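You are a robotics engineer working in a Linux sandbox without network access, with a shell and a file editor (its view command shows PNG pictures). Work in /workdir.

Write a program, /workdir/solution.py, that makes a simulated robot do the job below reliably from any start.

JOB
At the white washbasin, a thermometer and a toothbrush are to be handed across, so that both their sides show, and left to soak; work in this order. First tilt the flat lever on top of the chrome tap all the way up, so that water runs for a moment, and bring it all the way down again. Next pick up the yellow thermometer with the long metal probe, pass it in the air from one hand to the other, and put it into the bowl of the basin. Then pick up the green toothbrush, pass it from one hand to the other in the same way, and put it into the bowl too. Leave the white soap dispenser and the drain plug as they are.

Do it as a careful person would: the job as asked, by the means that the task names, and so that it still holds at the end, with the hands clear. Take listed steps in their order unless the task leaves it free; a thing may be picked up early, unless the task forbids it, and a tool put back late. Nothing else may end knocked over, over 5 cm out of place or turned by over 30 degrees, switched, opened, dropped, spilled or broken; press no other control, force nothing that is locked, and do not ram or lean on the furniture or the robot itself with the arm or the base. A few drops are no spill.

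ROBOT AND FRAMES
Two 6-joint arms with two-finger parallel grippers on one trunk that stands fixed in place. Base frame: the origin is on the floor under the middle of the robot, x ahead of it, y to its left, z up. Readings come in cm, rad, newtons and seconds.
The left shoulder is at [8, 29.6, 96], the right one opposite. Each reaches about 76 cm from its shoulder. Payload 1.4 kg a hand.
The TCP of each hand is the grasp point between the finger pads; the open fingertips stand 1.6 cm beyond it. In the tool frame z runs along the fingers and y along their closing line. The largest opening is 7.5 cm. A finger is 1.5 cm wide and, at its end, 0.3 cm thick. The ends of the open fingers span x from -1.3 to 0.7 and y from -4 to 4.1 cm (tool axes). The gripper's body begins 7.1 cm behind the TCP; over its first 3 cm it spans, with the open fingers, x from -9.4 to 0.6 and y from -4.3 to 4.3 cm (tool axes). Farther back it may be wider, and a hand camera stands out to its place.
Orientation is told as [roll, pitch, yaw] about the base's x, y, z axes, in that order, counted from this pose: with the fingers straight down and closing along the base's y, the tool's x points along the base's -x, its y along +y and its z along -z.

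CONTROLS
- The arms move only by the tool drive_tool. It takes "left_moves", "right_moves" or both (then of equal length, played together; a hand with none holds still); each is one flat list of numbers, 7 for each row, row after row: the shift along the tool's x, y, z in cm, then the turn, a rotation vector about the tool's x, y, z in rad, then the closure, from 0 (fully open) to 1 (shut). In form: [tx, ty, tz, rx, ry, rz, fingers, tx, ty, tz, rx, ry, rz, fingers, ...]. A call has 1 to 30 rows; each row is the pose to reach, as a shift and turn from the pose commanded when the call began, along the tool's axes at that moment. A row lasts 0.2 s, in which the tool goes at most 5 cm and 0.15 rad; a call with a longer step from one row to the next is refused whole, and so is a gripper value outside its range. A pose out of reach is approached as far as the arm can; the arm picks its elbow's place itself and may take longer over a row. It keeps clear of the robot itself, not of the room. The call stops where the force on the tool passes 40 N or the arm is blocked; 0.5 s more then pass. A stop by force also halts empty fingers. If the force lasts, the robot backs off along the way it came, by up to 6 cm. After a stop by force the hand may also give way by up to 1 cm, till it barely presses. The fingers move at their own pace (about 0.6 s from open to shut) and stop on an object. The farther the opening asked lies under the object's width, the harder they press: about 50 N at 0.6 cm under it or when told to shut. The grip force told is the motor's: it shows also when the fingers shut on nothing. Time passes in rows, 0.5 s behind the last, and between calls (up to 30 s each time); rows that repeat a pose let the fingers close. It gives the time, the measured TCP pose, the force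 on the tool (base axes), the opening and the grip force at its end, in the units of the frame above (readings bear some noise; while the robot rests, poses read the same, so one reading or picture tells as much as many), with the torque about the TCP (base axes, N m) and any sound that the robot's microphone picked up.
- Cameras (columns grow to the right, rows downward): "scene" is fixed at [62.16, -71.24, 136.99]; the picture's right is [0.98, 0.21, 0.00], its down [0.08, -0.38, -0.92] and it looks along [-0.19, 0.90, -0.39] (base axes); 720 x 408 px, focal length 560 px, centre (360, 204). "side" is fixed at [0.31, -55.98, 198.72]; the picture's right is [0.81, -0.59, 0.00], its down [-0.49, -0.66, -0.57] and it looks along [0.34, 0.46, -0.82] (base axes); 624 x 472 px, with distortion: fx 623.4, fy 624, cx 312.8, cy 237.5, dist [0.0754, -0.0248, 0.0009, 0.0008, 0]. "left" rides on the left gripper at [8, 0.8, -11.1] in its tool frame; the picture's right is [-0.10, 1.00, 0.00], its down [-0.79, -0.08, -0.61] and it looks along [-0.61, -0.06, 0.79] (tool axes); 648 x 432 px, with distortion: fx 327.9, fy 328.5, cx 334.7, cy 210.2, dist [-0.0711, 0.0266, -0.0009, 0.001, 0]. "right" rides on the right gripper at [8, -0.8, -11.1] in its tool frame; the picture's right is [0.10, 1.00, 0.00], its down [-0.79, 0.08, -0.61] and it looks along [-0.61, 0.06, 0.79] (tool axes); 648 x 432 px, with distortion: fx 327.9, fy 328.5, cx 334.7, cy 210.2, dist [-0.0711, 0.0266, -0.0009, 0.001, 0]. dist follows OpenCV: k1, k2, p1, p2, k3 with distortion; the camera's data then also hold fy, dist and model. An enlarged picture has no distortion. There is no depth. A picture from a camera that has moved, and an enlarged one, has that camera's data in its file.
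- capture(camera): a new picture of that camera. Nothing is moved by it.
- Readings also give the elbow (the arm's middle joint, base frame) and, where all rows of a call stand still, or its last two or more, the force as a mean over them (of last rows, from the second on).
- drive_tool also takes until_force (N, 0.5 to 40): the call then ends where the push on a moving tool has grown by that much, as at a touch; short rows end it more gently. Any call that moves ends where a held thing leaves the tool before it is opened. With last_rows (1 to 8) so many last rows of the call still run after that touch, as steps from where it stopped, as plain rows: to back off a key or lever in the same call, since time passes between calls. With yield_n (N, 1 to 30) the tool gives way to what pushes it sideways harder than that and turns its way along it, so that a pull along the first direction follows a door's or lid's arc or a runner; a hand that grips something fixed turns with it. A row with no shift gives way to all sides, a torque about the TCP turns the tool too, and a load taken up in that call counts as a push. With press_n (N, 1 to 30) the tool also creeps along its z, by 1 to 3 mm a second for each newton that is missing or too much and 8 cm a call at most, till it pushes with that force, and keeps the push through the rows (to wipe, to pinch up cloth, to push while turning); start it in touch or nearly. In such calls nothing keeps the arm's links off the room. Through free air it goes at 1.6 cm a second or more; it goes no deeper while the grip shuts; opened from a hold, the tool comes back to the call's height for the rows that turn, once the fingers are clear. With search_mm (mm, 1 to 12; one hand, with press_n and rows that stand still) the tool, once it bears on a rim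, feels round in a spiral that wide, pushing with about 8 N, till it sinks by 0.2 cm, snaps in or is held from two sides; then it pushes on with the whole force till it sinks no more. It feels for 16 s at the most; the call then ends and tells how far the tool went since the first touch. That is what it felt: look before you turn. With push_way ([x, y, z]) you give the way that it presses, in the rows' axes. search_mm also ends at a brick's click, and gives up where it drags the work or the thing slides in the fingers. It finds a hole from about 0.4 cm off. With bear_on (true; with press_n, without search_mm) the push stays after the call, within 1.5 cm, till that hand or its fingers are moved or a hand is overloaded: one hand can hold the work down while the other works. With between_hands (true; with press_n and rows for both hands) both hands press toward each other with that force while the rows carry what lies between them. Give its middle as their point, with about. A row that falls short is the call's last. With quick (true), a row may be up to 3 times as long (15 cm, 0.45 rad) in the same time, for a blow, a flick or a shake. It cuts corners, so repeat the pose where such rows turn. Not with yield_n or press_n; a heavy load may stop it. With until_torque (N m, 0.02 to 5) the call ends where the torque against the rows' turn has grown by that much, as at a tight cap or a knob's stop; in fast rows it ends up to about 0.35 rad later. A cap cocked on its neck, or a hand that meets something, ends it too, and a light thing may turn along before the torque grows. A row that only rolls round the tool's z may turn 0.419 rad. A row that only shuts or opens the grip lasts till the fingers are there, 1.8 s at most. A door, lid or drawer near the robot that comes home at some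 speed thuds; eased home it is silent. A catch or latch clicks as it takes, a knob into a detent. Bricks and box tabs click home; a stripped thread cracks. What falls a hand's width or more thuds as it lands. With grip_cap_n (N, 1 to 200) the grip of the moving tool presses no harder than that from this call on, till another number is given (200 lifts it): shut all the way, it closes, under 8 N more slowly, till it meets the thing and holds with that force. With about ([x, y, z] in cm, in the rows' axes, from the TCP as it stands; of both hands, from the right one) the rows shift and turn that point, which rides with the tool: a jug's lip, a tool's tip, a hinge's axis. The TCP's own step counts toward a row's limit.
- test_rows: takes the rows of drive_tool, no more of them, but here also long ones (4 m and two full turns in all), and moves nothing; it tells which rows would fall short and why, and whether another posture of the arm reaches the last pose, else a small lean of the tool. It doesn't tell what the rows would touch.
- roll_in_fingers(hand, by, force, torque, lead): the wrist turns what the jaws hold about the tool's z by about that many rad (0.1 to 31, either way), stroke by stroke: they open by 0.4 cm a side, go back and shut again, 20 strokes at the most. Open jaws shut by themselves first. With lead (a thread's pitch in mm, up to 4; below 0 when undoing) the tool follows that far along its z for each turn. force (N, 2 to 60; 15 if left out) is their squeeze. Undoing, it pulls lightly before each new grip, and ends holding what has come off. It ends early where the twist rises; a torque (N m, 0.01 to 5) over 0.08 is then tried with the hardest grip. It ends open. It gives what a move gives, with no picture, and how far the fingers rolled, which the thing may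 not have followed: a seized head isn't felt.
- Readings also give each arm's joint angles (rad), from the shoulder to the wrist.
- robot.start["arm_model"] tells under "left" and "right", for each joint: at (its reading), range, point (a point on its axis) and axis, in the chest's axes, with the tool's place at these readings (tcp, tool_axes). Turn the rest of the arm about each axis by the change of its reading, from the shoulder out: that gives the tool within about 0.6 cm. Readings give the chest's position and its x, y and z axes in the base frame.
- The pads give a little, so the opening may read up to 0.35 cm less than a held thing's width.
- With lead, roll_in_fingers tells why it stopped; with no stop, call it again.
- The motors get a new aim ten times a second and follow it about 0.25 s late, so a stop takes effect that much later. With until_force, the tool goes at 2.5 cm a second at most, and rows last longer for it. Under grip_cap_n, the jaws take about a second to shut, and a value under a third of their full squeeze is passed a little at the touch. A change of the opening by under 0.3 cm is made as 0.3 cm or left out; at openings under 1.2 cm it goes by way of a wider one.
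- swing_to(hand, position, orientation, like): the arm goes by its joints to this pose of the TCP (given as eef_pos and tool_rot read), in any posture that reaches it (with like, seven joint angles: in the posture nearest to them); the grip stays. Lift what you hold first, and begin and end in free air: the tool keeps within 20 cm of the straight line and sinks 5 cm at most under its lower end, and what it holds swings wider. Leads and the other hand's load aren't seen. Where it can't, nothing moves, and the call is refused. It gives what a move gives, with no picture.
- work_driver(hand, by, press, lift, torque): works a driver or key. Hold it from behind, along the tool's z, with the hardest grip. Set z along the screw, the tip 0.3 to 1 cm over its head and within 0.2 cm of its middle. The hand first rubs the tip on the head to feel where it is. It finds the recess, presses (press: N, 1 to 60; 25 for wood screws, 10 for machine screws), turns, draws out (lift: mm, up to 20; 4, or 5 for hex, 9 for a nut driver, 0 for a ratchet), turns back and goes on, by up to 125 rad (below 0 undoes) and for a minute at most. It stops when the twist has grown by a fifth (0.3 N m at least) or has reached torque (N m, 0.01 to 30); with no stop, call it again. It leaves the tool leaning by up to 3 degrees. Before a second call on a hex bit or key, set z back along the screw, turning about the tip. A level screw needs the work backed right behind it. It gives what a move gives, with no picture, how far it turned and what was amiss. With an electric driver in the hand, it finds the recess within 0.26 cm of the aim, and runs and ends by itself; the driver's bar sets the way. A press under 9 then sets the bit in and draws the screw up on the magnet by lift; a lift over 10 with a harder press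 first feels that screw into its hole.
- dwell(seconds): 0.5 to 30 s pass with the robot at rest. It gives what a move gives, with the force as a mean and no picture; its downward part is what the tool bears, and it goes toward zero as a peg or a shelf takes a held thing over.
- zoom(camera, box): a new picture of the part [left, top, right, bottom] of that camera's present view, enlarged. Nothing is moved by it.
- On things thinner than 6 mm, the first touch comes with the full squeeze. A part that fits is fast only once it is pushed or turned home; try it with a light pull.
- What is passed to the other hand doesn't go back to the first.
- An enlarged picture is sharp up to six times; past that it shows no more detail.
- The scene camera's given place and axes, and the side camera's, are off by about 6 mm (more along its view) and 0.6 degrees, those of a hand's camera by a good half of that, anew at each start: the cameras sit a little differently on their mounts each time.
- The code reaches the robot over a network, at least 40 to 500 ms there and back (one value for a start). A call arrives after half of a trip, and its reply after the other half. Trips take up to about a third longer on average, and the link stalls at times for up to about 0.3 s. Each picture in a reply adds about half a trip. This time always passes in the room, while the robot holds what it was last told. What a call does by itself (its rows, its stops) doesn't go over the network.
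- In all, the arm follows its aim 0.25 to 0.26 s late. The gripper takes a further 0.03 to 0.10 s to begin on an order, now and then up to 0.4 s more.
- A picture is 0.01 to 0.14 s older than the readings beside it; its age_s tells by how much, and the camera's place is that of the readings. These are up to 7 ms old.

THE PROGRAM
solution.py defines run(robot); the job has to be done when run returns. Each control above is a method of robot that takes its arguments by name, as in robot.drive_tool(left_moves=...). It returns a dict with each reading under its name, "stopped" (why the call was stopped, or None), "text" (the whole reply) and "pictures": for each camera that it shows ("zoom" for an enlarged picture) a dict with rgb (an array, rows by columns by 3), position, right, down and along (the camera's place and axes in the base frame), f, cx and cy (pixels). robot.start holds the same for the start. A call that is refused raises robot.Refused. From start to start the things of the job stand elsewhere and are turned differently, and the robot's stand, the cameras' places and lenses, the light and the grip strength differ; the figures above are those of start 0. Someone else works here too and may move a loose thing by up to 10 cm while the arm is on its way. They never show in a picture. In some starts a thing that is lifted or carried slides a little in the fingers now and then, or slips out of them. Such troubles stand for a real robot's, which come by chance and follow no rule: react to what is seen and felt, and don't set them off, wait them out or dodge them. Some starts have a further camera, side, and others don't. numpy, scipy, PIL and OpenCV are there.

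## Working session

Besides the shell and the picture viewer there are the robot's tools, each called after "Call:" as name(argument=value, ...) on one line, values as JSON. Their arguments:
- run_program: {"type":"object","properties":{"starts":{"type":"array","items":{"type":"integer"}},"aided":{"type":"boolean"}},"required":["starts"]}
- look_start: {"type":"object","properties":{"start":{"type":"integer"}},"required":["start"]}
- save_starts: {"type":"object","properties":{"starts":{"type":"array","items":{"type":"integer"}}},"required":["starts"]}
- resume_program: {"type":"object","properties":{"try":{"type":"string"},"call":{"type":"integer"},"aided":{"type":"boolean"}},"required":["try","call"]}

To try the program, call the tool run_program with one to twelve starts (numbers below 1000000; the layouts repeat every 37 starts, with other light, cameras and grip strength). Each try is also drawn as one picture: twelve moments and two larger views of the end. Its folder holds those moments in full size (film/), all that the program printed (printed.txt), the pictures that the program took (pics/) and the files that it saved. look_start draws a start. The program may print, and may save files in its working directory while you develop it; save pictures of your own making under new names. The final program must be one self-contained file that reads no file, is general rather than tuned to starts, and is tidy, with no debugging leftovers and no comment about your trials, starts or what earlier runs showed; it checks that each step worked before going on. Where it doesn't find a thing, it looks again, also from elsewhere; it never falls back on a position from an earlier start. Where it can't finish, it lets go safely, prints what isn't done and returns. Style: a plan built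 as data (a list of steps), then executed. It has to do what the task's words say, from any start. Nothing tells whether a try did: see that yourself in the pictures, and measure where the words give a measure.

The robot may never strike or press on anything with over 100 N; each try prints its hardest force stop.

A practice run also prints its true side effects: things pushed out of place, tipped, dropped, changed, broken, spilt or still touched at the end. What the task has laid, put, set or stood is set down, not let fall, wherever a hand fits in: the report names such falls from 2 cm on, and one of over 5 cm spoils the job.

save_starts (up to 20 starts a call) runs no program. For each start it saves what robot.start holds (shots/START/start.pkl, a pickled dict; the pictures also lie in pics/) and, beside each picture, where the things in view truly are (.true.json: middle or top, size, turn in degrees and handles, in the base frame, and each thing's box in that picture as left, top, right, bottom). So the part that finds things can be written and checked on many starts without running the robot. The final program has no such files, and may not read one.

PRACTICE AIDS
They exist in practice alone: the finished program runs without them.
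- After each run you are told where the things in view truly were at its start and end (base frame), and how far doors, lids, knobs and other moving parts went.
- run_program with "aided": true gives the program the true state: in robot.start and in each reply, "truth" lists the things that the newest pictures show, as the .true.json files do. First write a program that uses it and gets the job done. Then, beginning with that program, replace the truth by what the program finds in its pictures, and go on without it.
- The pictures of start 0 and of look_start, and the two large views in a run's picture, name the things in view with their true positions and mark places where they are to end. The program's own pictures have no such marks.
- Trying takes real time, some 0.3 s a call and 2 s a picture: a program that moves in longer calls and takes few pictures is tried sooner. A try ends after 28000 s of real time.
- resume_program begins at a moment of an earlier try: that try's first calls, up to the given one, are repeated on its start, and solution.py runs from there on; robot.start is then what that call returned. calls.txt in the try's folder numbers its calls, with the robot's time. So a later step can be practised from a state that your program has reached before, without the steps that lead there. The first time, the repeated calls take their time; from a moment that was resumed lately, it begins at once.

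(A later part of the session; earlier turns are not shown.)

```bash
cd /workdir && cat src/d_view.py src/e_locate.py
```

```text
# ---------------------------------------------------------------- pictures

class View:
    """A hand camera's picture without its distortion. Its `camera` is the pose that points are given against."""

    def __init__(self, picture):
        self.focal = np.array([picture["f"], picture.get("fy", picture["f"])])
        self.centre = np.array([picture["cx"], picture["cy"]])
        matrix = np.r_[np.c_[np.diag(self.focal), self.centre], [Z]]
        self.rgb = cv2.undistort(np.ascontiguousarray(picture["rgb"], np.uint8), matrix, np.array(picture.get("dist", np.zeros(5))))
        self.light = np.log(self.rgb.mean(2, dtype=np.float32) + 8)
        self.camera = pose(picture["position"], axes_from(picture["along"], picture["right"]))
        self.hidden, self.patches = np.zeros(self.light.shape, bool), {}

    def tints(self):
        """Hue, saturation and value, with the picture's pale parts taken as white."""
        colours = blur(self.rgb.astype(np.float32), 1.0)
        plain = colours[~self.hidden]
        plain = plain[np.ptp(plain, axis=1) < 0.2 * plain.max(1)]
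        colours /= np.median(plain, axis=0) if len(plain) > 1000 else colours.mean() + 1
        return cv2.split(cv2.cvtColor(colours, cv2.COLOR_RGB2HSV))

    def edges(self):
        """For each pixel, how plainly it lies on an edge, times the cosine and sine of twice that edge's angle."""
        sharp = blur(self.light, 1.0) - blur(self.light, 4.0)
        slope = (cv2.Sobel(sharp, cv2.CV_32F, 1, 0) + 1j * cv2.Sobel(sharp, cv2.CV_32F, 0, 1)) / 8
        floor = max(0.006, 2 * np.median(np.abs(slope[~self.hidden])))
        return np.where(self.hidden, 0, slope ** 2 / (np.abs(slope) ** 2 + floor ** 2))

    def pixels(self, points, camera=None):
        local = carry(inv(self.camera if camera is None else camera), points)
        return self.centre + self.focal * local[..., :2] / np.maximum(local[..., 2:], 0.5)

    def rays(self, pixels):
        """Unit vectors in the camera's own axes."""
        flat = (np.asarray(pixels, float) - self.centre) / self.focal
        rays = np.concatenate([flat, np.ones_like(flat[..., :1])], -1)
        return rays / np.linalg.norm(rays, axis=-1, keepdims=True)

    def on_level(self, pixels, height):
        rays = self.rays(pixels) @ self.camera[:3, :3].T
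        return self.camera[:3, 3] + rays * (height - self.camera[2, 3]) / np.minimum(rays[..., 2:], -0.02)

    def shows(self, pixels, border=3):
        size = np.array(self.light.shape[::-1])
        inside = ((pixels >= border) & (pixels < size - border)).all(-1)
        return inside & (sample(self.hidden, pixels, 0) == 0)

    def hide_hulls(self, hulls, camera, margin):
        mask = np.zeros(self.light.shape, np.uint8)
        for points in hulls:
            cv2.fillConvexPoly(mask, cv2.convexHull(np.clip(self.pixels(points, camera), -4000, 4000).round().astype(np.int32)), 1)
        self.hidden |= cv2.dilate(mask, cv2.getStructuringElement(cv2.MORPH_ELLIPSE, (2 * margin + 1,) * 2)) > 0


def sample(image, pixels, order=1):
    pixels = np.asarray(pixels, float)
    return ndimage.map_coordinates(image, [pixels[..., 1], pixels[..., 0]], order=order, mode="nearest")


def blur(image, sigma):
    return cv2.GaussianBlur(image, (0, 0), sigma)


def dark_lines(view):
    """Thin, straight, dark lines on a plain ground: the pixels along each, in their order."""
    smooth = blur(view.light, 1.6)
    xx, yy, xy = (cv2.Sobel(smooth, cv2.CV_32F, *order) / 4 for order in ((2, 0), (0, 2), (1, 1)))
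    curve = (xx + yy) / 2 + np.hypot((xx - yy) / 2, xy)
    rows, columns = np.nonzero((curve > 0.006) & ~view.hidden)
    points = np.c_[columns, rows].astype(float)
    angle = np.arctan2(2 * xy[rows, columns], (xx - yy)[rows, columns]) / 2
    normals = np.c_[np.cos(angle), np.sin(angle)]
    before, middle, after = (sample(curve, points + k * normals) for k in (-1, 0, 1))
    sides = np.array([sample(smooth, points + k * normals) for k in (-9, -6, 6, 9)])
    depth = sides.min(0) - smooth[rows, columns]
    keep = (middle >= before) & (middle > after) & (depth > 0.04) & (np.ptp(sides, axis=0) < np.maximum(0.16, depth))
    points += normals * ((before - after) / (2 * (before - 2 * middle + after) - 1e-9))[:, None]
    points, normals, lines = points[keep], normals[keep], []

    def members(point, normal, width):
        """Indices of the points that lie in unbroken runs along a line."""
        on = np.flatnonzero((np.abs((points - point) @ normal) < width) & (np.abs(normals @ normal) > 0.95))
        along = points[on] @ [normal[1], -normal[0]]
        runs = np.r_[0, np.cumsum(np.diff(np.sort(along)) > 6)][:len(on)]
        return on[np.argsort(along)][np.bincount(runs)[runs] >= 9]

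    while len(points) > 25 and len(lines) < 14:
        on = max((members(points[i], normals[i], 2.0) for i in range(0, len(points), 1 + len(points) // 100)), key=len)
        if len(on) < 15:
            break
        used = on
        for width in (4.0, 3.0, 2.0, 1.5):
            if len(on) >= 15:
                *way, x, y = cv2.fitLine(points[on].astype(np.float32), cv2.DIST_HUBER, 0, 0.01, 0.01).ravel()
                on = members([x, y], np.array([-way[1], way[0]]), width)
        if len(on) >= 25:
            lines.append([x, y] + np.outer((points[on] - [x, y]) @ way, way))
        points, normals = (np.delete(each, np.r_[used, on], axis=0) for each in (points, normals))
    return lines


def match_outline(field, pixels, ways):
    """For each shift of an outline (pixels from its middle, and its direction at each), how well edges follow it."""
    half = int(np.abs(pixels).max()) + 2
    kernel = np.zeros((2 * half + 1,) * 2, complex)
    turn = (ways[:, 1] - 1j * ways[:, 0]) ** 2
    low = np.floor(pixels).astype(int)
    for corner in itertools.product((0, 1), repeat=2):
        weight = np.prod(1 - np.abs(pixels - low - corner), axis=1)
        np.add.at(kernel, tuple((low + corner + half).T[::-1]), weight * turn)
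    kernel /= np.abs(turn).sum()
    return sum(cv2.filter2D(part(field).astype(np.float32), -1, part(kernel).astype(np.float32), borderType=cv2.BORDER_CONSTANT)
               for part in (np.real, np.imag))


def peaks(score, count, least):
    """The highest peaks of a map: (pixel, height) for each."""
    rows, columns = np.nonzero(((score == cv2.dilate(score, np.ones((9, 9)))) & (score > least))[1:-1, 1:-1])
    found = []
    for row, column in sorted(zip(rows + 1, columns + 1), key=lambda at: -score[at])[:count]:
        lines = score[row, column - 1:column + 2], score[row - 1:row + 2, column]
        offset = [(a - c) / (2 * (a - 2 * b + c) - 1e-9) for a, b, c in lines]
        found.append((np.add([column, row], offset), score[row, column]))
    return found


def fingertips(view, expected, inner):
    """The pixels of both fingertips, sought near where they are expected; None unless both stand clear."""
    smooth, tips = blur(view.light, 0.8), []
    for tip, within in zip(expected, inner):
        left, top = np.round(tip).astype(int) - 26
        patch = smooth[max(top, 0):top + 70, max(left, 0):left + 53]
        if patch.shape != (70, 53):
            return None
        dark, pale = np.median(sample(smooth, within)), np.median(patch[:8])
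        labels = ndimage.label(patch < np.log((np.exp(dark) + np.exp(pale)) / 2))[0]
        rows, columns = np.nonzero(labels == np.bincount(labels[-1], minlength=2)[1:].argmax() + 1)
        if pale - dark < 0.35 or len(rows) < 100 or rows.min() < 4:
            return None
        apex = rows < rows.min() + 4
        if np.ptp(columns[apex]) > 14 or (rows < rows.min() + 20).sum() > 400:
            return None
        tips.append([left + columns[apex].mean(), top + rows.min()])
    return np.array(tips)


# ---------------------------------------------------------------- a camera's pose from the basin's landmarks

class Rings:
    """A round landmark: circles (radius, height) on one axis. The first hides those below it."""

    def __init__(self, place, axis, circles, least, sureness):
        self.frame, self.circles, self.least, self.sureness = pose(place, axes_from(axis, Y)), circles, least, sureness
        self.place = self.frame[:3, 3]

    def outline(self, view, camera):
        eye, angles = carry(inv(self.frame), camera[:3, 3]), np.linspace(0, 2 * np.pi, 73)
        pixels, ways = [], []
        for radius, height in self.circles:
            ring = np.c_[radius * np.cos(angles), radius * np.sin(angles), np.full(73, height)]
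            crossing = ring + (eye - ring) * -height / (eye[2] - height)
            shown = (height >= 0) | (np.linalg.norm(crossing[1:], axis=1) > self.circles[0][0])
            curve = view.pixels(carry(self.frame, ring), camera)
            steps = np.diff(curve, axis=0)
            pixels.append((curve[1:] - steps / 2)[shown])
            ways.append((steps / (np.linalg.norm(steps, axis=1, keepdims=True) + 1e-9) ** 0.5)[shown])
        return np.concatenate(pixels) - view.pixels(self.place, camera), np.concatenate(ways)

    def find(self, view, camera, scales):
        """Where this landmark may be in the picture."""
        local = carry(inv(camera), self.place)
        if local[2] < max(8, 0.5 * np.linalg.norm(local)):
            return []
        pixels, ways = self.outline(view, camera)
        return peaks(np.max([match_outline(view.edges, scale * pixels, ways) for scale in scales], axis=0), 4, self.least)

    def merit(self, view, camera, seen):
        return 4 + 25 * (seen[1] - self.least)

    def miss(self, view, camera, seen):
        return view.pixels(self.place, camera) - seen[0]

    def noise(self, view, camera, seen):
        return np.full(2, np.hypot(0.7, view.focal[0] * self.sureness / np.linalg.norm(self.place - camera[:3, 3])))


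class Seam:
    """A straight dark line on the wall."""

    def __init__(self, start, end, sureness):
        self.ends, self.sureness = np.array([start, end], float), sureness

    def find(self, view, camera, scales):
        """An upright joint doesn't show at a grazing angle."""
        towards = unit((self.ends[0] - camera[:3, 3]) * [1, 1, 0])
        return [] if self.ends[0, 1] == self.ends[1, 1] and towards[0] < 0.38 else view.lines

    def merit(self, view, camera, seen):
        """Pixels of the line that lie along this seam speak for it, those beyond its ends against it."""
        start, end = carry(inv(camera), self.ends)
        rays = view.rays(seen)
        across = np.cross(rays, unit(np.cross(start, end)))
        shares = across @ start / (across @ (start - end))
        within = (np.abs(shares - 0.5) < 0.53) & (np.sum(rays * (start + np.outer(shares, end - start)), axis=1) > 0)
        return 3.5 * np.log(max(within.sum(), 1) / 12) - 0.08 * np.sum(~within)

    def miss(self, view, camera, seen):
        return view.focal[0] * view.rays(seen[[0, -1]]) @ unit(np.cross(*carry(inv(camera), self.ends)))

    def noise(self, view, camera, seen):
        way = unit(self.ends[1] - self.ends[0])
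        distance = np.linalg.norm(np.cross(self.ends[0] - camera[:3, 3], way))
        slant = np.linalg.norm(np.cross(view.rays(seen[[0, -1]]) @ camera[:3, :3].T, way), axis=1)
        return np.hypot(0.8, view.focal[0] * self.sureness * slant / distance)


LANDMARKS = [
    Rings(PLUG, Z, [(PLUG_RADIUS, 0), (1.9, 0.7), (2.9, -1.95)], 0.36, 0.1),
    Rings([-6.28, -0.04, 82.27], [-0.8, 0, 0.6], [(1.5, 0)], 0.62, 0.08),
    Seam([WALL, -90, 91.11], [WALL, 90, 91.11], 0.05),
    Seam([WALL - 0.3, -29, 86.29], [WALL - 0.3, 29, 86.29], 0.18),
    Seam([WALL, -30.83, 60], [WALL, -30.83, 123], 0.08),
    Seam([WALL, 28.91, 60], [WALL, 28.91, 123], 0.06),
    Seam([WALL, -90, 120.48], [WALL, 90, 120.48], 0.15),
    Seam([WALL, -31, 124.95], [WALL, 31, 124.95], 0.35),
]


def slopes(function, count, step=1e-4):
    """A function's value at zero and its derivatives there."""
    value = function(np.zeros(count))
    return value, np.transpose([(function(step * e) - value) / step for e in np.eye(count)])


def pair_misses(view, camera, pairs):
    return np.concatenate([mark.miss(view, camera, seen) / noise for mark, seen, noise in pairs])


def pair_up(view, guess, spread, sightings):
    """The likeliest pairing of landmarks and sightings, for a guess of the camera's pose and its covariance.

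    Gives the camera's twist from the guess, that twist's covariance, the pairs and how much speaks for them.
    """
    stiffness = np.linalg.inv(spread)

    def misses(six, pairs):
        return pair_misses(view, guess @ twist(six), pairs)

    def settle(six, pairs):
        for _ in range(5):
            miss, slope = slopes(lambda nudge: misses(six + nudge, pairs), 6)
            information = stiffness + slope.T @ slope
            step = np.linalg.solve(information, slope.T @ miss + stiffness @ six)
            six = six - step
            if step @ information @ step < 1:
                break
        covariance = np.linalg.inv(information)
        cost = np.sum(misses(six, pairs) ** 2) + six @ stiffness @ six + np.linalg.slogdet(information @ spread)[1]
        merit = sum(mark.merit(view, guess @ twist(six), seen) + 3 - np.log(noise).sum() for mark, seen, noise in pairs)
        return six, covariance, pairs, merit - cost / 2

    beam = [(np.zeros(6), spread, [], 0.0)]
    for mark, options in zip(LANDMARKS, sightings):
        for six, covariance, pairs, _ in list(beam):
            camera, nudged = guess @ twist(six), [guess @ twist(six + 1e-4 * e) for e in np.eye(6)]
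            for seen in options:
                miss, noise = mark.miss(view, camera, seen), mark.noise(view, camera, seen)
                if np.abs(miss).max() < 260 and not any(seen is other for _, other, _ in pairs):
                    slope = np.transpose([mark.miss(view, near, seen) - miss for near in nudged]) / 1e-4
                    if miss @ np.linalg.solve(slope @ covariance @ slope.T + np.diag(noise ** 2), miss) < 20:
                        beam.append(settle(six, pairs + [(mark, seen, noise)]))
        beam = sorted(beam, key=lambda entry: -entry[3])[:6]
    return beam[0]


def match_landmarks(view, guess, spread):
    view.lines, camera = dark_lines(view), guess
    for scales in ((0.8, 0.89, 1, 1.12, 1.25), (0.96, 1, 1.04)):
        best = pair_up(view, guess, spread, [mark.find(view, camera, scales) for mark in LANDMARKS])
        camera = guess @ twist(best[0])
    return best
```

```bash
cd /workdir && cat src/f_hand.py
```

```text
# ---------------------------------------------------------------- the two hands

EMPTY = 0.35  # under this opening the shut fingers hold nothing
NO_PUSH = np.zeros(3)


class Setback(Exception):
    """A step didn't work, or a thing has slipped out of the fingers."""


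def connect(start, end, free, stray):
    """A way of free straight legs between two sets of joint readings, by trees that grow from both; None if they don't meet."""
    if free(start, end):
        return [start, end]
    trees, chance = ([[start]], [[end]]), np.random.default_rng(0)
    for turn in range(600):
        own, far = trees[turn % 2], trees[1 - turn % 2]
        aim = start + chance.uniform(-0.1, 1.1) * (end - start) + chance.normal(0, [0.15, 0.2, 0.2, 0.4, 0.4, 0.5])
        branch = min(own, key=lambda way: np.linalg.norm(way[-1] - aim))
        if chance.random() < 0.5:
            aim = stray(branch[-1], chance.normal(0, 4, 3))
        else:
            aim = branch[-1] + (aim - branch[-1]) * min(1, chance.uniform(0.1, 0.6) / np.linalg.norm(aim - branch[-1]))
        if aim is not None and free(branch[-1], aim):
            own.append(branch + [aim])
            other = min(far, key=lambda way: np.linalg.norm(way[-1] - aim))
            if free(aim, other[-1]):
                way = own[-1] + other[::-1]
                return way[::-1] if turn % 2 else way
    return None


def straighten(way, free):
    """The way with its corners cut, as far as that is free."""
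    for _ in range(2 * (len(way) > 2)):
        points, way = [q for a, b in zip(way, way[1:]) for q in np.linspace(a, b, 3, endpoint=False)] + way[-1:], way[:1]
        at = 0
        while at < len(points) - 1:
            at = next((far for far in range(len(points) - 1, at + 1, -1) if free(points[at], points[far])), at + 1)
            way.append(points[at])
    return way


class Bearings:
    """A Kalman filter for where the basin stands and how far each arm's readings are off.

    Its state: the basin's x, y and turn; then for each hand six joint offsets, a twist of the tool and a shift of the camera.
    """
    BASIN_SPREAD = [7, 7, 9 * DEG]
    HAND_SPREAD = np.r_[np.array([0.5, 1.3, 1.3, 2.1, 1.3, 2.0]) * DEG, [0.25] * 3, [1.2 * DEG] * 3, [0.27] * 3]

    def __init__(self):
        self.state = np.r_[BASIN_AHEAD, np.zeros(30)]
        self.spread = np.diag(np.r_[self.BASIN_SPREAD, self.HAND_SPREAD, self.HAND_SPREAD] ** 2)
        self.found = False

    @staticmethod
    def basin(state):
        return pose([*state[:2], 0], rot(state[2] * Z))

    def learn(self, misses, gate=np.inf):
        """Take in a measurement, given as its misses (in standard deviations) for a state. Refuse it if it is too unlikely."""
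        state = self.state
        for _ in range(3):
            miss, slope = slopes(lambda nudge: misses(state + nudge), len(state))
            miss = miss + slope @ (self.state - state)
            scatter = slope @ self.spread @ slope.T + np.eye(len(miss))
            gain = np.linalg.solve(scatter, slope @ self.spread).T
            state = self.state - gain @ miss
        if miss @ np.linalg.solve(scatter, miss) > gate:
            return False
        self.state, self.spread = state, self.spread - gain @ scatter @ gain.T
        return True

    def loosen(self, first, by):
        """Let a hand's tool twist be less sure, as after a change of posture by so many radians."""
        part = np.arange(first + 6, first + 12)
        self.spread[part, part] += by * np.repeat([0.2, 0.35 * DEG], 3) ** 2


class Hand:
    """One arm with its gripper and camera. Poses are the true ones, in the basin's frame."""
    FRICTION = np.array([3.5, 10.5, 6.5, 7.5, 5.0, 4.5]) / 1000  # rad by which each joint trails its command
    STIFFNESS = np.array([8000, 8000, 8000, 1000, 1000, 1000])  # N cm for each rad
    APEX = np.array([[0.55, -0.22, 1.52], [0.55, 0.22, 1.52]])

    def __init__(self, cell, name):
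        start = cell.robot.start
        self.cell, self.name, self.bearings = cell, name, cell.bearings
        self.side, self.first = (1, 3) if name == "left" else (-1, 18)
        self.chain = Chain(start["arm_model"][name], pose(start["chest position"], np.transpose(start["chest axes"])))
        self.read(start)
        self.aim, self.q_seen, self.lead, self.opening, self.load = self.q, self.q, np.zeros(6), FULL_OPENING, None
        self.mount = inv(self.chain.forward(self.q)) @ View(start["pictures"][name]).camera
        tcp = self.chain.forward(self.q)[:3, 3]
        self.bearings.learn(lambda state: (carry(self.bearings.basin(state), self.tool(state=state)[:3, 3]) - tcp) / 0.8)

    def read(self, reply):
        self.q = np.array(reply[self.name + "_joint angles"])[Chain.USED]
        self.width, self.squeeze = reply[self.name + "_grip_width"], reply[self.name + "_grip_force"]
        self.force = np.array(reply[self.name + "_contact_force"])

    def errors(self, state=None):
        """The basin's pose, the joint offsets, the tool's twist and the camera's mount."""
        state = self.bearings.state if state is None else state
        own = state[self.first:self.first + 15]
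        return self.bearings.basin(state), own[:6], twist(own[6:12]), shifted(self.mount, own[12:])

    def tool(self, q=None, state=None):
        basin, offsets, bend, _ = self.errors(state)
        return inv(basin) @ self.chain.forward((self.q if q is None else q) + offsets) @ bend

    def camera(self, state=None):
        return self.tool(state=state) @ self.errors(state)[3]

    def awkwardness(self, q):
        """A cost that grows as the joints near their limits."""
        return lack(self.chain.leeway(q), 0.35)

    def solve(self, goal):
        basin, offsets, bend, _ = self.errors()
        return self.chain.inverse(basin @ goal @ inv(bend), offsets)

    def balls(self, q=None, opening=None):
        """The arm, the gripper and what it holds."""
        q = self.q if q is None else q
        hand = gripper_balls(round(self.width if opening is None else opening, 1), self.side)
        hand = hand if self.load is None else np.r_[hand, self.load.balls(self.load.grip)]
        return np.r_[carry_balls(self.tool(q), hand), self.links(q)]

    def links(self, q):
        basin, offsets, _, _ = self.errors()
        return carry_balls(inv(basin), self.chain.balls(q + offsets))

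    # ------------------------------------------------------------ moving

    def strain(self, q, force):
        """How far the joints' commands must lie beyond these readings for the tool to push with a force."""
        return (self.errors()[0][:3, :3] @ force) @ self.chain.jacobian(q)[1][:3] / self.STIFFNESS

    def drive(self, path, opening=None, push=None, rest=1):
        """Run through joint readings, a row for each. Tells whether the robot ran them all.

        With a push (N), or several in turn, the tool presses that hard on what it meets. Without, what the command is off by stays.
        """
        self.opening = self.opening if opening is None else opening
        closure = float(np.clip(1 - self.opening / FULL_OPENING, 0, 1))
        extra, last, aims = self.aim - self.q - self.lead, self.q, [self.aim]
        for force in [None] if push is None else np.atleast_2d(push):
            for index in itertools.count():
                q = path[min(index, len(path) - 1)]
                self.lead = np.clip(self.lead + 3 * (q - last), -self.FRICTION, self.FRICTION)
                lacking = np.zeros(6) if force is None else self.strain(q, force) - extra
                size = apart(self.chain.forward(q), self.chain.forward(q + lacking))
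                share = 1 / max(1, size[0] / 1.0, size[1] / 0.025)
                extra, last = extra + share * lacking, q
                aims += self.rows(aims[-1], q + self.lead + extra, 4.7, 0.14)
                if index >= len(path) - 1 and share == 1:
                    break
            aims, path = aims + aims[-1:] * rest, path[-1:]
        for first in range(1, len(aims), 30):
            origin, part = inv(self.chain.forward(self.aim)), aims[first:first + 30]
            rows = [float(number) for aim in part for number in (*untwist(origin @ self.chain.forward(aim)), closure)]
            reply = self.cell.call("drive_tool", **{self.name + "_moves": rows})
            stopped = reply["stopped"] or "out of reach" in reply["text"]
            self.aim, self.lead = (self.q, np.zeros(6)) if stopped else (part[-1], self.lead)
            self.feel_load()
            if stopped:
                return False
        return True

    def feel_load(self):
        if self.load is not None and self.width < EMPTY:
            raise Setback(f"the {self.release().name} slipped out of the fingers")

    def hold(self, thing, frame):
        """Note that the fingers hold the thing, which has this pose."""
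        grip = inv(self.tool()) @ frame
        along = unit(grip[:3, 0] * [1, 0, 1])
        self.load, thing.holder, thing.pose = thing, self, None
        thing.grip = pose(grip[:3, 3] * [1, 0, 1], axes_from(np.cross(along, np.sign(grip[1, 1]) * Y), along))

    def release(self):
        thing, self.load = self.load, None
        thing.holder = None
        return thing

    def rows(self, start, end, step, turn=0.1):
        """Joint readings on a straight line between two, so close that each makes a row."""
        for count in itertools.count(max(1, int(np.abs(end - start).max() / (1.2 * turn)))):
            path = np.linspace(start, end, count + 1)
            poses = [self.chain.forward(q) for q in path]
            if (np.array([apart(a, b) for a, b in zip(poses, poses[1:])]).max(0) < [step, turn]).all():
                return list(path[1:])

    def slide(self, goal, step=1.5, **options):
        """Go straight to a pose close by, or as far as the arm can. Tells whether it went all the way."""
        start, path, q = self.tool(), [self.q], None
        distance, angle = apart(start, goal)
        for share in np.linspace(0, 1, 2 + int(max(distance / step, angle / 0.09)))[1:]:
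            q = self.solve(between(start, goal, share))
            if q is not None:
                path += self.rows(path[-1], q, 3.0)
        return len(path) > 1 and self.drive(path[1:], **options) and q is not None

    def settle(self, goal, within=0.2, tries=3, **options):
        """Slide to a pose, and again while the joints' friction leaves the tool off it."""
        for _ in range(tries):
            if not self.slide(goal, **options):
                return False
            distance, angle = apart(self.tool(), goal)
            if distance < within and angle < 0.1 * within:
                break
        return True

    def set_opening(self, opening, **options):
        return self.drive([self.q], opening, rest=3, **options)

    def route(self, end, margin):
        """Joint readings to pass through on a free way to the end, or None. A held thing stays low over the basin."""
        others = self.cell.obstacles(self)
        ends = [(self.tool(q)[:3, 3], self.cell.gaps(self.balls(q), others)) for q in (self.q, end)]

        def clear(q):
            place = self.tool(q)[:3, 3]
            needed = np.min([np.minimum(margin, gaps - 0.35 + 0.15 * max(0, np.linalg.norm(place - at) - 7)) for at, gaps in ends], axis=0)
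            astray = self.load is not None and box_distance(place, *CARRY_ZONE) > max(0, *(box_distance(at, *CARRY_ZONE) + 0.5 for at, _ in ends))
            return not astray and (self.cell.gaps(self.balls(q), others) > needed).all()

        def free(start, stop):
            allowed = self.chain.leeway(stop).min() > 0.05
            return allowed and all(map(clear, np.linspace(stop, start, 1 + int(np.abs(stop - start).max() / 0.025), endpoint=False)))

        way = connect(self.q, end, free, lambda q, by: self.solve(shifted(self.tool(q), by)))
        return None if way is None else straighten(way, free)

    def travel(self, goal, opening=None, margin=2.0, step=3.0):
        """Go to a pose, clear of the room and the other arm, and slowly where they are near. Tells whether the hand got there.

        The fingers close on the way, but they open only at its end.
        """
        end, opening = self.solve(goal), self.opening if opening is None else opening
        way = None if end is None else self.route(end, margin) or self.route(end, 1.2) or self.route(end, 0.6)
        if way is None:
            return False
        others, path = self.cell.obstacles(self), [self.q]
        for corner in way[1:]:
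            for q in self.rows(path[-1], corner, step):
                path += self.rows(path[-1], q, np.clip(self.cell.room(self.balls(q), others).min(), 1.0, 1.1 * step))
            path[-1:] = [corner + share * (path[-2] - corner) for share in (0.4, 0.1, 0)]
        arrived = self.drive(path[1:], min(opening, self.opening), push=NO_PUSH)
        return arrived and (opening == self.opening or self.set_opening(opening))

    # ------------------------------------------------------------ looking

    def look(self, at_basin=True):
        """Take a picture, and learn from it where the camera sits on the hand and where the hand is."""
        view = View(self.cell.call("capture", camera=self.name)["pictures"][self.name])
        if self.load is None:
            self.find_fingers(view)
        view.hide_hulls(gripper_hulls(self.width), self.errors()[3], 7)
        if at_basin:
            self.find_landmarks(view)
        view.camera = self.camera()
        view.hide_hulls([PLUG_CAP], view.camera, 6)
        return view

    def find_landmarks(self, view):
        self.bearings.loosen(self.first, 0.2 + np.linalg.norm(self.q - self.q_seen))
        self.q_seen, guess = self.q, self.camera()
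        _, slope = slopes(lambda nudge: untwist(inv(guess) @ self.camera(self.bearings.state + nudge)), len(self.bearings.state))
        _, _, pairs, merit = match_landmarks(view, guess, slope @ self.bearings.spread @ slope.T)
        with_rings = any(isinstance(mark, Rings) for mark, _, _ in pairs)
        if (merit > (8 if with_rings else 25)) if self.bearings.found else (len(pairs) >= 4 and merit > 25):
            self.bearings.learn(lambda state: pair_misses(view, self.camera(state), pairs))
            self.bearings.found = True

    def find_fingers(self, view):
        apexes = self.APEX + np.outer([-1, 1], Y) * self.width / 2
        mount = self.errors()[3]
        tips = fingertips(view, view.pixels(apexes, mount), [view.pixels(apex - np.outer([3, 3.5, 4], Z), mount) for apex in apexes])
        if tips is not None:
            self.bearings.learn(lambda state: (view.pixels(apexes, self.errors(state)[3]) - tips).ravel() / 1.5, gate=14)


class Cell:
    """The robot at the basin, and what it knows of the things there."""

    def __init__(self, robot):
        self.robot, self.bearings, self.things, self.lever = robot, Bearings(), the_things(), 0.0
        self.left, self.right = Hand(self, "left"), Hand(self, "right")

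    def call(self, control, **arguments):
        reply = getattr(self.robot, control)(**arguments)
        if "left_joint angles" in reply:
            self.left.read(reply)
            self.right.read(reply)
        return reply

    def other(self, hand):
        return self.right if hand is self.left else self.left

    def lying(self, but=None):
        """The balls of the things that are known to lie somewhere, and one on the floor so that there always is one."""
        return np.concatenate([np.zeros((1, 4)), *(thing.balls(thing.pose) for thing in self.things.values()
                                                   if thing is not but and thing.pose is not None)])

    def obstacles(self, hand, but=None):
        return np.r_[self.other(hand).balls(), self.lying(but)]

    @staticmethod
    def gaps(balls, others):
        """How far each ball keeps from the room, from the basin and from the other balls."""
        return np.array([room_distance(balls[:, :3]) - balls[:, 3], basin_distance(balls[:, :3]) - balls[:, 3], ball_gaps(balls, others)])

    @staticmethod
    def room(balls, others):
        return Cell.gaps(balls, others).min(1)
```

```bash
cd /workdir && cat src/g_things.py src/h_tap.py
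```

```text
# ---------------------------------------------------------------- the things

class Thing:
    """A coloured handle with a thin tail. Its frame lies in the handle's middle, with x towards the tail."""
    ON_DECK = np.array([3, 2, 0.15, 3 * DEG, 1.5 * DEG, 0.5])  # how far a guess may be off, along and about the thing's axes
    IN_BOWL = np.array([3, 2, 0.6, 15 * DEG, 8 * DEG, 0.5])
    IN_HAND = np.array([1.5, 0.15, 0.4, 12 * DEG, 10 * DEG, 3 * DEG])
    OFFERED = np.array([1.0, 0.8, 0.7, 1.5 * DEG, 6 * DEG, 6 * DEG])

    def __init__(self, name, colours, half, rounding, tail, spared):
        self.name, self.colours = name, colours  # each colour: lowest hue, highest hue, least saturation
        self.half, self.rounding, self.tail = np.array(half), rounding, tail  # the handle's half sizes; the tail's length and radius
        self.spared = np.array([spared])  # a ball round the part that mustn't be pressed: the button, the bristles
        self.pose, self.tail_votes = None, 0.0  # while it lies
        self.holder, self.grip = None, None  # while it is held: by which hand, and its pose in that hand's tool frame
        self.taker = None  # the hand that it has been passed to
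        self.missed = []  # tool poses at which a step with it didn't work

    def balls(self, frame):
        length, width, height = self.half
        sides = [rod([height - length, y, 0], [length - height, y, 0], height, 9) for y in np.array([-1, 1]) * max(width - height, 0)]
        return carry_balls(frame, np.concatenate([*sides, rod([length, 0, 0], [length + self.tail[0], 0, 0], self.tail[1], 9)]))

    def resting(self, middle, way):
        """The pose in which the thing comes to lie with its handle's middle over this place and its tail along this way."""
        way, pitches = unit(way * [1, 1, 0]), np.linspace(-0.6, 0.6, 61)
        balls = self.balls(np.eye(4))
        axes = np.outer(np.cos(pitches), way) + np.outer(np.sin(pitches), Z)
        points = middle * [1, 1, 0] + balls[:, :1] * axes[:, None] + balls[:, 1:2] * np.cross(Z, way)
        heights = (surface_height(points) + balls[:, 3] - points[..., 2]).max(1)
        best = np.argmin(heights + np.sin(pitches))
        return pose([*middle[:2], heights[best]], axes_from(np.cross(axes[best], np.cross(Z, way)), axes[best]))

    def outlines(self, view):
        """The outlines of the patches that have the handle's colour, the largest first."""
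        if self.name not in view.patches:
            hue, saturation, value = view.tints
            found = []
            for low, high, least in self.colours:
                tinted = (hue > low) & (hue < high) & (value > 0.12)
                core = ndimage.binary_opening(tinted & (saturation > least), np.ones((3, 3)))
                mask = (ndimage.binary_dilation(core, iterations=3) & tinted & (saturation > 0.66 * least)).astype(np.uint8)
                found += cv2.findContours(mask, cv2.RETR_EXTERNAL, cv2.CHAIN_APPROX_NONE)[0]
            found = sorted(found, key=cv2.contourArea, reverse=True)[:30]
            view.patches[self.name] = [outline[:, 0].astype(float) for outline in found if cv2.contourArea(outline) > 40]
        return view.patches[self.name]

    def grazing(self, frame, view, pixels):
        """By how much the rays through these pixels pass outside the handle (below 0: through it)."""
        camera = inv(frame) @ view.camera
        rays, eye = view.rays(pixels) @ camera[:3, :3].T, camera[:3, 3]
        nearest = -(rays[:, 1:] @ eye[1:]) / np.maximum((rays[:, 1:] ** 2).sum(1), 1e-3)
        points = eye + rays[:, None] * (np.maximum(nearest, 3)[:, None] + np.linspace(-2.5, 2.5, 41))[..., None]
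        return box_distance(points, self.rounding - self.half, self.half - self.rounding).min(1) - self.rounding

    def sight(self, view, frame, within):
        """The patches about the handle at this pose: the view, their free outer pixels and their hull. None if too few."""
        gaps = [np.percentile(self.grazing(frame, view, outline[::3]), [35, 90]) for outline in self.outlines(view)]
        close = [outline for outline, gap in zip(self.outlines(view), gaps) if gap[0] < within and gap[1] < 3.5 * within]
        if not close:
            return None
        pixels = np.concatenate(close)
        hull = cv2.convexHull(pixels.astype(np.float32))
        pixels = pixels[view.shows(pixels) & (depth_inside(hull, pixels) < 2)]
        return (view, pixels[::1 + len(pixels) // 160], hull) if len(pixels) >= 30 else None

    def fit(self, guess, slack, views):
        """The pose near a guess that these views show, and how well they bear it out (up to 1). None if they don't."""
        def gaps(change):
            return np.concatenate([self.grazing(guess @ twist(change[:6]), view, pixels) for view, pixels, _ in sights]) - change[6]

        def misses(change):
            gap = gaps(change) / scale
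            soft = np.where(gap < 0, -np.sqrt(np.log1p(gap ** 2)), np.sqrt(4 * np.log1p(gap ** 2 / 4)))
            return np.r_[soft * np.sqrt(30 * len(sights) / len(soft)), change / slack]

        change, slack = np.zeros(7), np.r_[slack, 0.04]  # a twist, and by how much the outline seems swollen
        for within, scale in ((1.2, 0.6), (0.5, 0.2), (0.3, 0.08)):
            sights = list(filter(None, (self.sight(view, guess @ twist(change[:6]), within) for view in views)))
            if not sights:
                return None
            change = least_squares(misses, change, lambda at: slopes(lambda by: misses(at + by), 7)[1], x_scale=slack, max_nfev=12).x
        frame, covered = guess @ twist(change[:6]), []
        for view, _, hull in sights:
            spine = view.pixels(carry(frame, np.outer(np.linspace(-0.92, 0.92, 24), X) * self.half[0]))
            covered += list(depth_inside(hull, spine[view.shows(spine)]) > -2)
        explained = np.mean(np.abs(gaps(change)) < 0.17)
        if explained < 0.7 or sum(covered) < max(6, 0.65 * len(covered)) or np.abs(change / slack).max() > 5:
            return None
        return frame, explained * np.mean(covered) * (0.7 + 0.3 * min(1, sum(covered) / 24))

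    def tail_vote(self, view, frame):
        """How much more plainly edges run on from the handle's +x end than from its -x end."""
        signs = []
        for way in (1, -1):
            steps = np.outer(way * (self.half[0] + np.linspace(0.8, self.tail[0] - 0.5, 30)), X)
            run = complex(*np.diff(view.pixels(carry(frame, steps[[0, 3]])), axis=0)[0])
            along = blur((view.edges * -np.conj(run / abs(run)) ** 2).real.astype(np.float32), 0.7)
            pixels = np.array([view.pixels(carry(frame, steps + np.outer(y + lean * np.linspace(0, 1, 30), Y)))
                               for y in np.linspace(-1, 1, 9) * (self.tail[1] + 0.15) for lean in (-0.3, 0, 0.3)])
            shown = view.shows(pixels).all(0)
            signs.append(sample(along, pixels)[:, shown].mean(1).max() if shown.sum() > 6 else np.nan)
        return np.subtract(*np.nan_to_num(signs, nan=0.35)) * (0.5 if np.isnan(signs).any() else 1)

    def blue_vote(self, view, frame):
        """How much more blue (in cm2) is seen where the button or the bristles belong than at the other end."""
        hue, saturation, _ = view.tints
        rays = view.rays(np.argwhere((np.abs(hue - 213) < 18) & (saturation > 0.25) & ~view.hidden)[:, ::-1])
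        places = [carry(inv(view.camera) @ each, self.spared[0, :3]) for each in (frame, frame @ TURNED)]
        areas = [np.sum(np.linalg.norm(np.cross(rays, at), axis=1) < 1.7) * (at @ at) / np.prod(view.focal) for at in places]
        return np.clip(np.subtract(*areas), -1, 1)

    def oriented(self, frame, vote):
        """The pose, or the pose turned end for end, as the votes so far have it."""
        votes = self.tail_votes + vote
        self.tail_votes = abs(votes)
        return frame @ TURNED if votes < 0 else frame

    def fit_lying(self, middle, way, view):
        guess = self.resting(middle, way)
        return self.fit(guess, self.ON_DECK if guess[2, 3] > DECK else self.IN_BOWL, [view])

    def search(self, view):
        """Fits to the patches of the handle's colour. A patch may be a part only, so it is tried as either end of the handle."""
        patches = [(outline[::2], on_basin(view, outline[::2], self.half[2])) for outline in self.outlines(view)]
        for points in [points for outline, points in patches if len(points) > 0.7 * len(outline)][:5]:
            middle = points.mean(0)
            way = np.linalg.svd((points - middle) * [1, 1, 0], full_matrices=False)[2][0]
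            along = (points - middle) @ way
            for shift in {round(along.min() + self.half[0]), round(along.max() - self.half[0])}:
                for sign in (1,) if middle[2] > DECK else (1, -1):
                    yield self.fit_lying(middle + shift * way, sign * way, view)

    def spot(self, view):
        """Learn from a view where the thing lies. Tells whether the view shows it."""
        known = self.pose
        fit = None if known is None else self.fit_lying(known[:3, 3], known[:3, 0], view)
        if fit is None or fit[1] < 0.7:
            fit = max(filter(None, [fit, *self.search(view)]), key=lambda each: each[1], default=None)
        if fit is None or fit[1] < 0.6:
            return False
        frame = fit[0]
        if known is not None and frame[:3, 0] @ known[:3, 0] < 0:
            frame = frame @ TURNED
        if known is None or apart(frame, known)[0] > 1.5:
            self.tail_votes = 0.0 if known is None else min(self.tail_votes, 0.25)
        self.pose = self.oriented(frame, self.tail_vote(view, frame) + self.blue_vote(view, frame))
        return True


TURNED = pose(axes=rot(np.pi * Z))


def depth_inside(hull, pixels):
    return np.array([cv2.pointPolygonTest(hull, (float(x), float(y)), True) for x, y in pixels])


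def on_basin(view, pixels, lift):
    """Where those of the rays through these pixels that meet the basin come within the lift of its surface."""
    heights = np.linspace(min(DECK, view.camera[2, 3] - 3), DECK - BOWL_DEPTH, 60)
    tracks = np.stack([view.on_level(pixels, height + lift) for height in heights], 1)
    points = tracks[np.arange(len(tracks)), np.argmax(tracks[..., 2] - lift < surface_height(tracks) + 0.1, axis=1)]
    return points[((tracks[:, 0, :2] > RIM_LOW - 1) & (tracks[:, 0, :2] < RIM_HIGH + 1)).all(1)]


def the_things():
    things = [Thing("thermometer", [(44, 72, 0.3), (34, 72, 0.42)], (4.28, 1.3, 0.68), 0.58, (10.2, 0.2), (-2.9, 0, 0, 1.8)),
              Thing("toothbrush", [(85, 155, 0.25)], (6.24, 0.52, 0.58), 0.46, (5.6, 0.5), (10.5, 0, 0, 1.2))]
    return {thing.name: thing for thing in things}


# ---------------------------------------------------------------- looking round

def leaning(place, pitch, turn=0.0, roll=0.0):
    """A tool pose. Unturned, the camera is on the near side and the fingers are pitched from straight down to the wall."""
    return pose(place, rot(-roll * DEG * Y) @ rot(turn * DEG * Z) @ axes_from([np.sin(pitch * DEG), 0, -np.cos(pitch * DEG)], -X))


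LOOKOUTS = {  # a hand waits at its first one
    "right": [leaning([-33, 0, 106], 38), leaning([-30, 7, 102], 15, -10), leaning([-30, -3, 98], 20, 15), leaning([-38, 6, 106], 40, -20)],
    "left": [leaning([-9, 35, 96], 18, -90, 5), leaning([-5, 22, 96.5], 30, -90, 13), leaning([-19, 24, 97], 22, -90),
             leaning([-30, 24, 98], 20, -90)]}


def survey(hand, view=None):
    """Look, and note where the things lie. Gives those that were seen."""
    view = view or hand.look()
    lying = [thing for thing in hand.cell.things.values() if thing.holder is None]
    return [thing for thing in lying if hand.bearings.found and thing.spot(view)]


def stand_by(hand):
    """Take an empty hand out of the way."""
    goal = LOOKOUTS[hand.name][0]
    return apart(hand.tool(), goal)[0] < 3 or any(hand.travel(each, FULL_OPENING) for each in (goal, shifted(goal, [-4, 0, -2])))


def find_basin(cell):
    hand = cell.right
    hand.slide(shifted(hand.tool(), 8 * Z), step=3)
    for lookout in [LOOKOUTS["right"][i] for i in (0, 3, 1, 0)]:
        if hand.travel(lookout):
            survey(hand)
        if cell.bearings.found:
            return
    raise Setback("the basin wasn't found")


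def look_for(cell, thing):
    """Look from one place after another till the thing is seen."""
    for lookouts in zip(LOOKOUTS["right"], LOOKOUTS["left"]):
        for hand, lookout in zip((cell.right, cell.left), lookouts):
            stand_by(cell.other(hand))
            if hand.travel(lookout, FULL_OPENING) and thing in survey(hand):
                return
    raise Setback(f"the {thing.name} wasn't found")


# ---------------------------------------------------------------- the tap

FORK_OPENING = 2.4
FORK_AXES = axes_from([np.cos(15 * DEG), 0, -np.sin(15 * DEG)], -Y)


def fork_pose(angle, way=0):
    """Where the fingers, one over the lever's end and one under it, hold it at this angle when pushing up (1) or down (-1)."""
    return pose(LEVER_PIVOT + rot(angle * Y) @ (LEVER_TIP - LEVER_PIVOT + 0.7 * X + 0.7 * way * Z), FORK_AXES)


def lever_angle(hand, way):
    """The lever's angle, as the finger that pushes it tells."""
    tool = hand.tool()
    pad = carry(tool, np.outer(np.linspace(-4, FINGER_TIP, 29), Z) - way * np.sign(tool[2, 1]) * hand.width / 2 * Y) - LEVER_PIVOT
    radii = np.hypot(pad[:, 0], pad[:, 2])
    angles = np.arctan2(pad[:, 2], -pad[:, 0]) - np.arcsin((LEVER_TIP[2] - LEVER_PIVOT[2] - 0.3 * way) / radii)
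    on_lever = radii <= max(np.linalg.norm(LEVER_TIP - LEVER_PIVOT), radii.min())
    return way * (way * angles[on_lever]).max()


def fork_lever(cell):
    """Put the right hand's fingers round the lever's end."""
    hand, goal = cell.right, fork_pose(cell.lever)
    for _ in range(3):
        if hand.travel(backed(goal, 7), FORK_OPENING):
            hand.look()
            hand.settle(backed(goal, 3.5))
            if hand.slide(goal) and apart(hand.tool(), goal)[0] < 0.9:
                return
            hand.slide(backed(goal, 7), push=NO_PUSH)
    raise Setback("the fingers didn't get round the lever")


def swing_lever(cell, direction):
    """Push the lever up or down, harder each time, till it stands at its stop and gives no more.

    Each stroke ends with a light touch, by which the lever's angle is read.
    """
    hand, way = cell.right, {"up": 1, "down": -1}[direction]
    end, angle = LEVER_TRAVEL if way > 0 else 0.0, np.inf
    for stroke, force in enumerate((7, 8.5, 10, 11, 12, 13)):
        ran = hand.slide(fork_pose(end, way), step=0.6, push=np.outer([force, 1.2], way * rot(end * Y) @ Z), rest=2)
        before, angle = angle, lever_angle(hand, way)
        if way * (angle - end) > 10 * DEG:
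            raise Setback("the fingers came off the lever")
        cell.lever = np.clip(angle, 0, LEVER_TRAVEL)
        if ran and abs(cell.lever - end) < (3 + stroke) * DEG and abs(angle - before) < 1.5 * DEG:
            cell.lever = end
            return
    raise Setback(f"the lever didn't go all the way {direction}")


def let_run(cell, seconds):
    cell.call("dwell", seconds=seconds)


def leave_lever(cell):
    if not cell.right.slide(backed(fork_pose(cell.lever, -1), 8), push=NO_PUSH):
        raise Setback("the hand didn't come clear of the lever")
```

```bash
cd /workdir && cat src/i_pick.py
```

```text
# ---------------------------------------------------------------- picking up

def grasp(offset, depth, lean, sign=1, roll=0, turn=0):
    """A tool pose in a thing's frame: from above, with the camera towards its +x or -x end and leaning that way.

    The handle's axis passes between the fingers at this offset from its middle, and at this depth beyond the TCP.
    """
    axes = rot(turn * DEG * Z) @ rot(roll * DEG * X) @ axes_from(-Z, sign * X) @ rot(-lean * DEG * Y)
    return pose(offset * X - depth * axes[:, 2], axes)


def landed(tool, balls):
    """The tool's pose, raised or lowered till these balls (in its frame) just touch the basin."""
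    balls = carry_balls(tool, balls)
    return shifted(tool, np.max(surface_height(balls[:, :3]) + balls[:, 3] - balls[:, 2]) * Z)


def crowding(hand, tool, opening, others):
    """A cost for how close the gripper is to the room, the basin and other things, with its fingertips down."""
    balls = gripper_balls(opening, hand.side)
    upper, balls = balls[:, 2] < -2, carry_balls(tool, balls)
    gaps = [(room_distance(balls[:, :3]) - balls[:, 3]).min(), (basin_distance(balls[upper, :3]) - balls[upper, 3]).min()]
    return lack([*gaps, ball_gaps(balls, others).min()], [0.9, 1.2, 1.0]) + 10 * (min(gaps) < 0.05)


def shallowness(thing, tool, opening):
    """0 where both fingertips come down to the thing's underside, 1 where one only just reaches its top."""
    corners = [[[x, y * opening / 2, FINGER_TIP] for x in (-FINGER_EDGE, FINGER_EDGE)] for y in (-1, 1)]
    return max(0, 0.5 + carry(inv(thing.pose) @ tool, corners)[..., 2].min(1).max() / (2 * thing.half[2]))


def arm_cost(hand, tools, others, least=0.8):
    """A cost for the arm's postures at these tool poses, one after the other; inf if it can't take one with the least gap."""
    cost = 0.0
    for q in map(hand.solve, tools):
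        gaps = [0] if q is None else hand.cell.room(hand.links(q), others)
        if min(gaps) < least:
            return np.inf
        cost += (hand.awkwardness(q) + lack(gaps, 3.0)) / len(tools)
    return cost


def missed_before(thing, tool):
    """A cost for a tool pose like one that didn't work."""
    return 0.6 * sum(np.all(np.less(apart(tool, each), [2.5, 14 * DEG])) for each in thing.missed)


def cheapest(options, further_cost):
    """Of options (cost, ...), the one whose cost and further cost are least together. None if none will do."""
    best, least = None, 10.0
    for option in sorted(options, key=lambda each: each[0]):
        if option[0] >= least:
            break
        total = option[0] + further_cost(*option[1:])
        if total < least:
            best, least = option[1:], total
    return best


def in_bowl(thing):
    return thing.pose is not None and thing.balls(thing.pose)[:, 2].max() < DECK - 2


def plan_pick(cell, thing, hand):
    """The grasp (in the thing's frame) and the opening with which this hand best picks the thing up, or None."""
    lying, others, options = cell.lying(but=thing), cell.obstacles(hand, but=thing), []
    shares = [-0.45, 0.45] + ([] if thing.taker is None else [0.1]) + ([-0.78, 0.78] if in_bowl(thing) else [])
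    rolls = (0, 6, -6, 11, -11, 14, -14, 17, -17, 21, -21)
    for share, lean, sign, roll, turn, play in itertools.product(shares, (10, 22, 33, 42), (1, -1), rolls, (-9, 0, 9), (2.2, 1.6, 1.2)):
        opening = round(2 * thing.half[1] + play, 1)
        tool = landed(thing.pose @ grasp(share * thing.half[0], 1.1, lean, sign, roll, turn), gripper_balls(opening, hand.side))
        cost = (roll / 25) ** 2 + (turn / 9) ** 2 / play + ((lean - 27) / 30) ** 2 + 0.4 * (2.2 - play) ** 2 + 0.15 * (share * sign < 0)
        cost += missed_before(thing, tool) + 0.5 * (abs(share) > 0.5)
        options.append((cost + 2.5 * shallowness(thing, tool, opening) ** 2 + 3 * crowding(hand, tool, opening, lying), tool, opening))
    best = cheapest(options, lambda tool, _: arm_cost(hand, [backed(tool, by) for by in (-1.5, 6)], others))
    return None if best is None else (inv(thing.pose) @ best[0], best[1])


def close_in(hand, thing, grip, opening):
    """Bring the open fingers close over the thing, while watching it. Tells whether it still lies as planned."""
    planned = thing.pose
    if not hand.travel(backed(planned @ grip, 6), opening, margin=1.5):
        return False
    for distance in (3.0, None):
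        if thing not in survey(hand):
            thing.pose = None
            return False
        shift, turn = apart(thing.pose, planned)
        if shift > 1.5 or turn > 10 * DEG:
            return False
        if distance is not None and not hand.settle(backed(thing.pose @ grip, distance), within=0.15):
            return False
    return True


def draw_out(hand):
    """If part of the held thing is under the plug's cap, move it out from there by the shortest way."""
    thing = hand.load
    frame = hand.tool() @ thing.grip
    along = np.clip(carry(inv(frame), PLUG)[0], -thing.half[0], thing.half[0] + thing.tail[0])
    nearest = carry(frame, along * X) - PLUG
    lacking = PLUG_RADIUS + (thing.half[1] if along < thing.half[0] + 1 else thing.tail[1]) + 0.8 - np.hypot(*nearest[:2])
    if nearest[2] < 0 < lacking:
        hand.slide(shifted(hand.tool(), lacking * unit(nearest * [1, 1, 0]) + 0.5 * Z), step=0.5, opening=0, push=NO_PUSH)


def lift(hand):
    """Raise the held thing off the basin, the way that has most room."""
    others, balls = hand.cell.obstacles(hand), hand.balls()

    def cost(by):
        return sum(lack(hand.cell.room(balls + [*share * by, 0], others), 2.5) for share in (0.3, 0.6, 1)) + 0.02 * np.linalg.norm(by)

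    ways = np.array(list(itertools.product((-2, -1, 0), (-2, -1, 0, 1, 2), (3.5,))))
    hand.slide(shifted(hand.tool(), min(ways, key=cost)), step=0.7, opening=0, push=NO_PUSH)


def pinch(hand, thing, **options):
    """Close the fingers on the thing's handle, and tell whether they hold it. If not, open them again.

    On a wide handle they are told to stop early, so that one finger alone can't shove it far.
    """
    before, width = hand.opening, 2 * thing.half[1]
    hand.set_opening(width - 0.7 if width > 2 else 0, **options)
    if -0.4 < hand.width - width < 0.7:
        return True
    hand.set_opening(before, push=NO_PUSH)
    return False


def take_up(hand, thing, grip):
    """Go down round the thing, shut the fingers and lift. Tells whether they hold it."""
    tool = landed(thing.pose @ grip, gripper_balls(round(hand.width, 1), hand.side))
    hand.slide(backed(tool, -0.3), step=0.6)
    hand.drive([hand.q], push=-2.5 * Z, rest=2)
    if hand.tool()[2, 3] < tool[2, 3] + 0.8 and pinch(hand, thing, push=-2.5 * Z):
        hand.hold(thing, thing.pose)
        draw_out(hand)
        lift(hand)
        return True
    hand.slide(backed(tool, 6), push=NO_PUSH)
    return False


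def check_grip(hand):
    """See how the thing now sits in the fingers; it may have slid along them or swung between them. Gives the view."""
    thing, view = hand.load, hand.look()
    for swung, slid in ((0, 0), (0, -2), (0, 2), (-25, 0), (25, 0), (0, -4), (0, 4)):
        fit = thing.fit(hand.tool() @ pose(axes=rot(swung * DEG * Y)) @ thing.grip @ pose(slid * X), Thing.IN_HAND, [view])
        if fit is not None and fit[1] > 0.6:
            thing.grip = inv(hand.tool()) @ thing.oriented(fit[0], thing.blue_vote(view, fit[0]))
            break
    return view


def pick_up(cell, name):
    """Take the thing in a hand. One that fell into the bowl after it was passed stays there if its taker can't get at it."""
    thing = cell.things[name]
    for _ in range(6):
        if thing.pose is None:
            look_for(cell, thing)
        soaking = thing.taker is not None and in_bowl(thing)
        hands = [cell.left, cell.right] if thing.taker is None else [thing.taker] + [cell.other(thing.taker)] * (not soaking)
        for hand in hands:
            stand_by(cell.other(hand))
            plan = plan_pick(cell, thing, hand)
            if plan is not None:
                break
        else:
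            if soaking:
                return
            thing.pose = None
            raise Setback(f"no hand can get at the {name}")
        planned = thing.pose
        if close_in(hand, thing, *plan) and take_up(hand, thing, plan[0]):
            check_grip(hand)
            return
        if thing.pose is None or apart(thing.pose, planned)[0] < 1.5:
            thing.missed.append(planned @ plan[0])
    raise Setback(f"the {name} couldn't be picked up")
```

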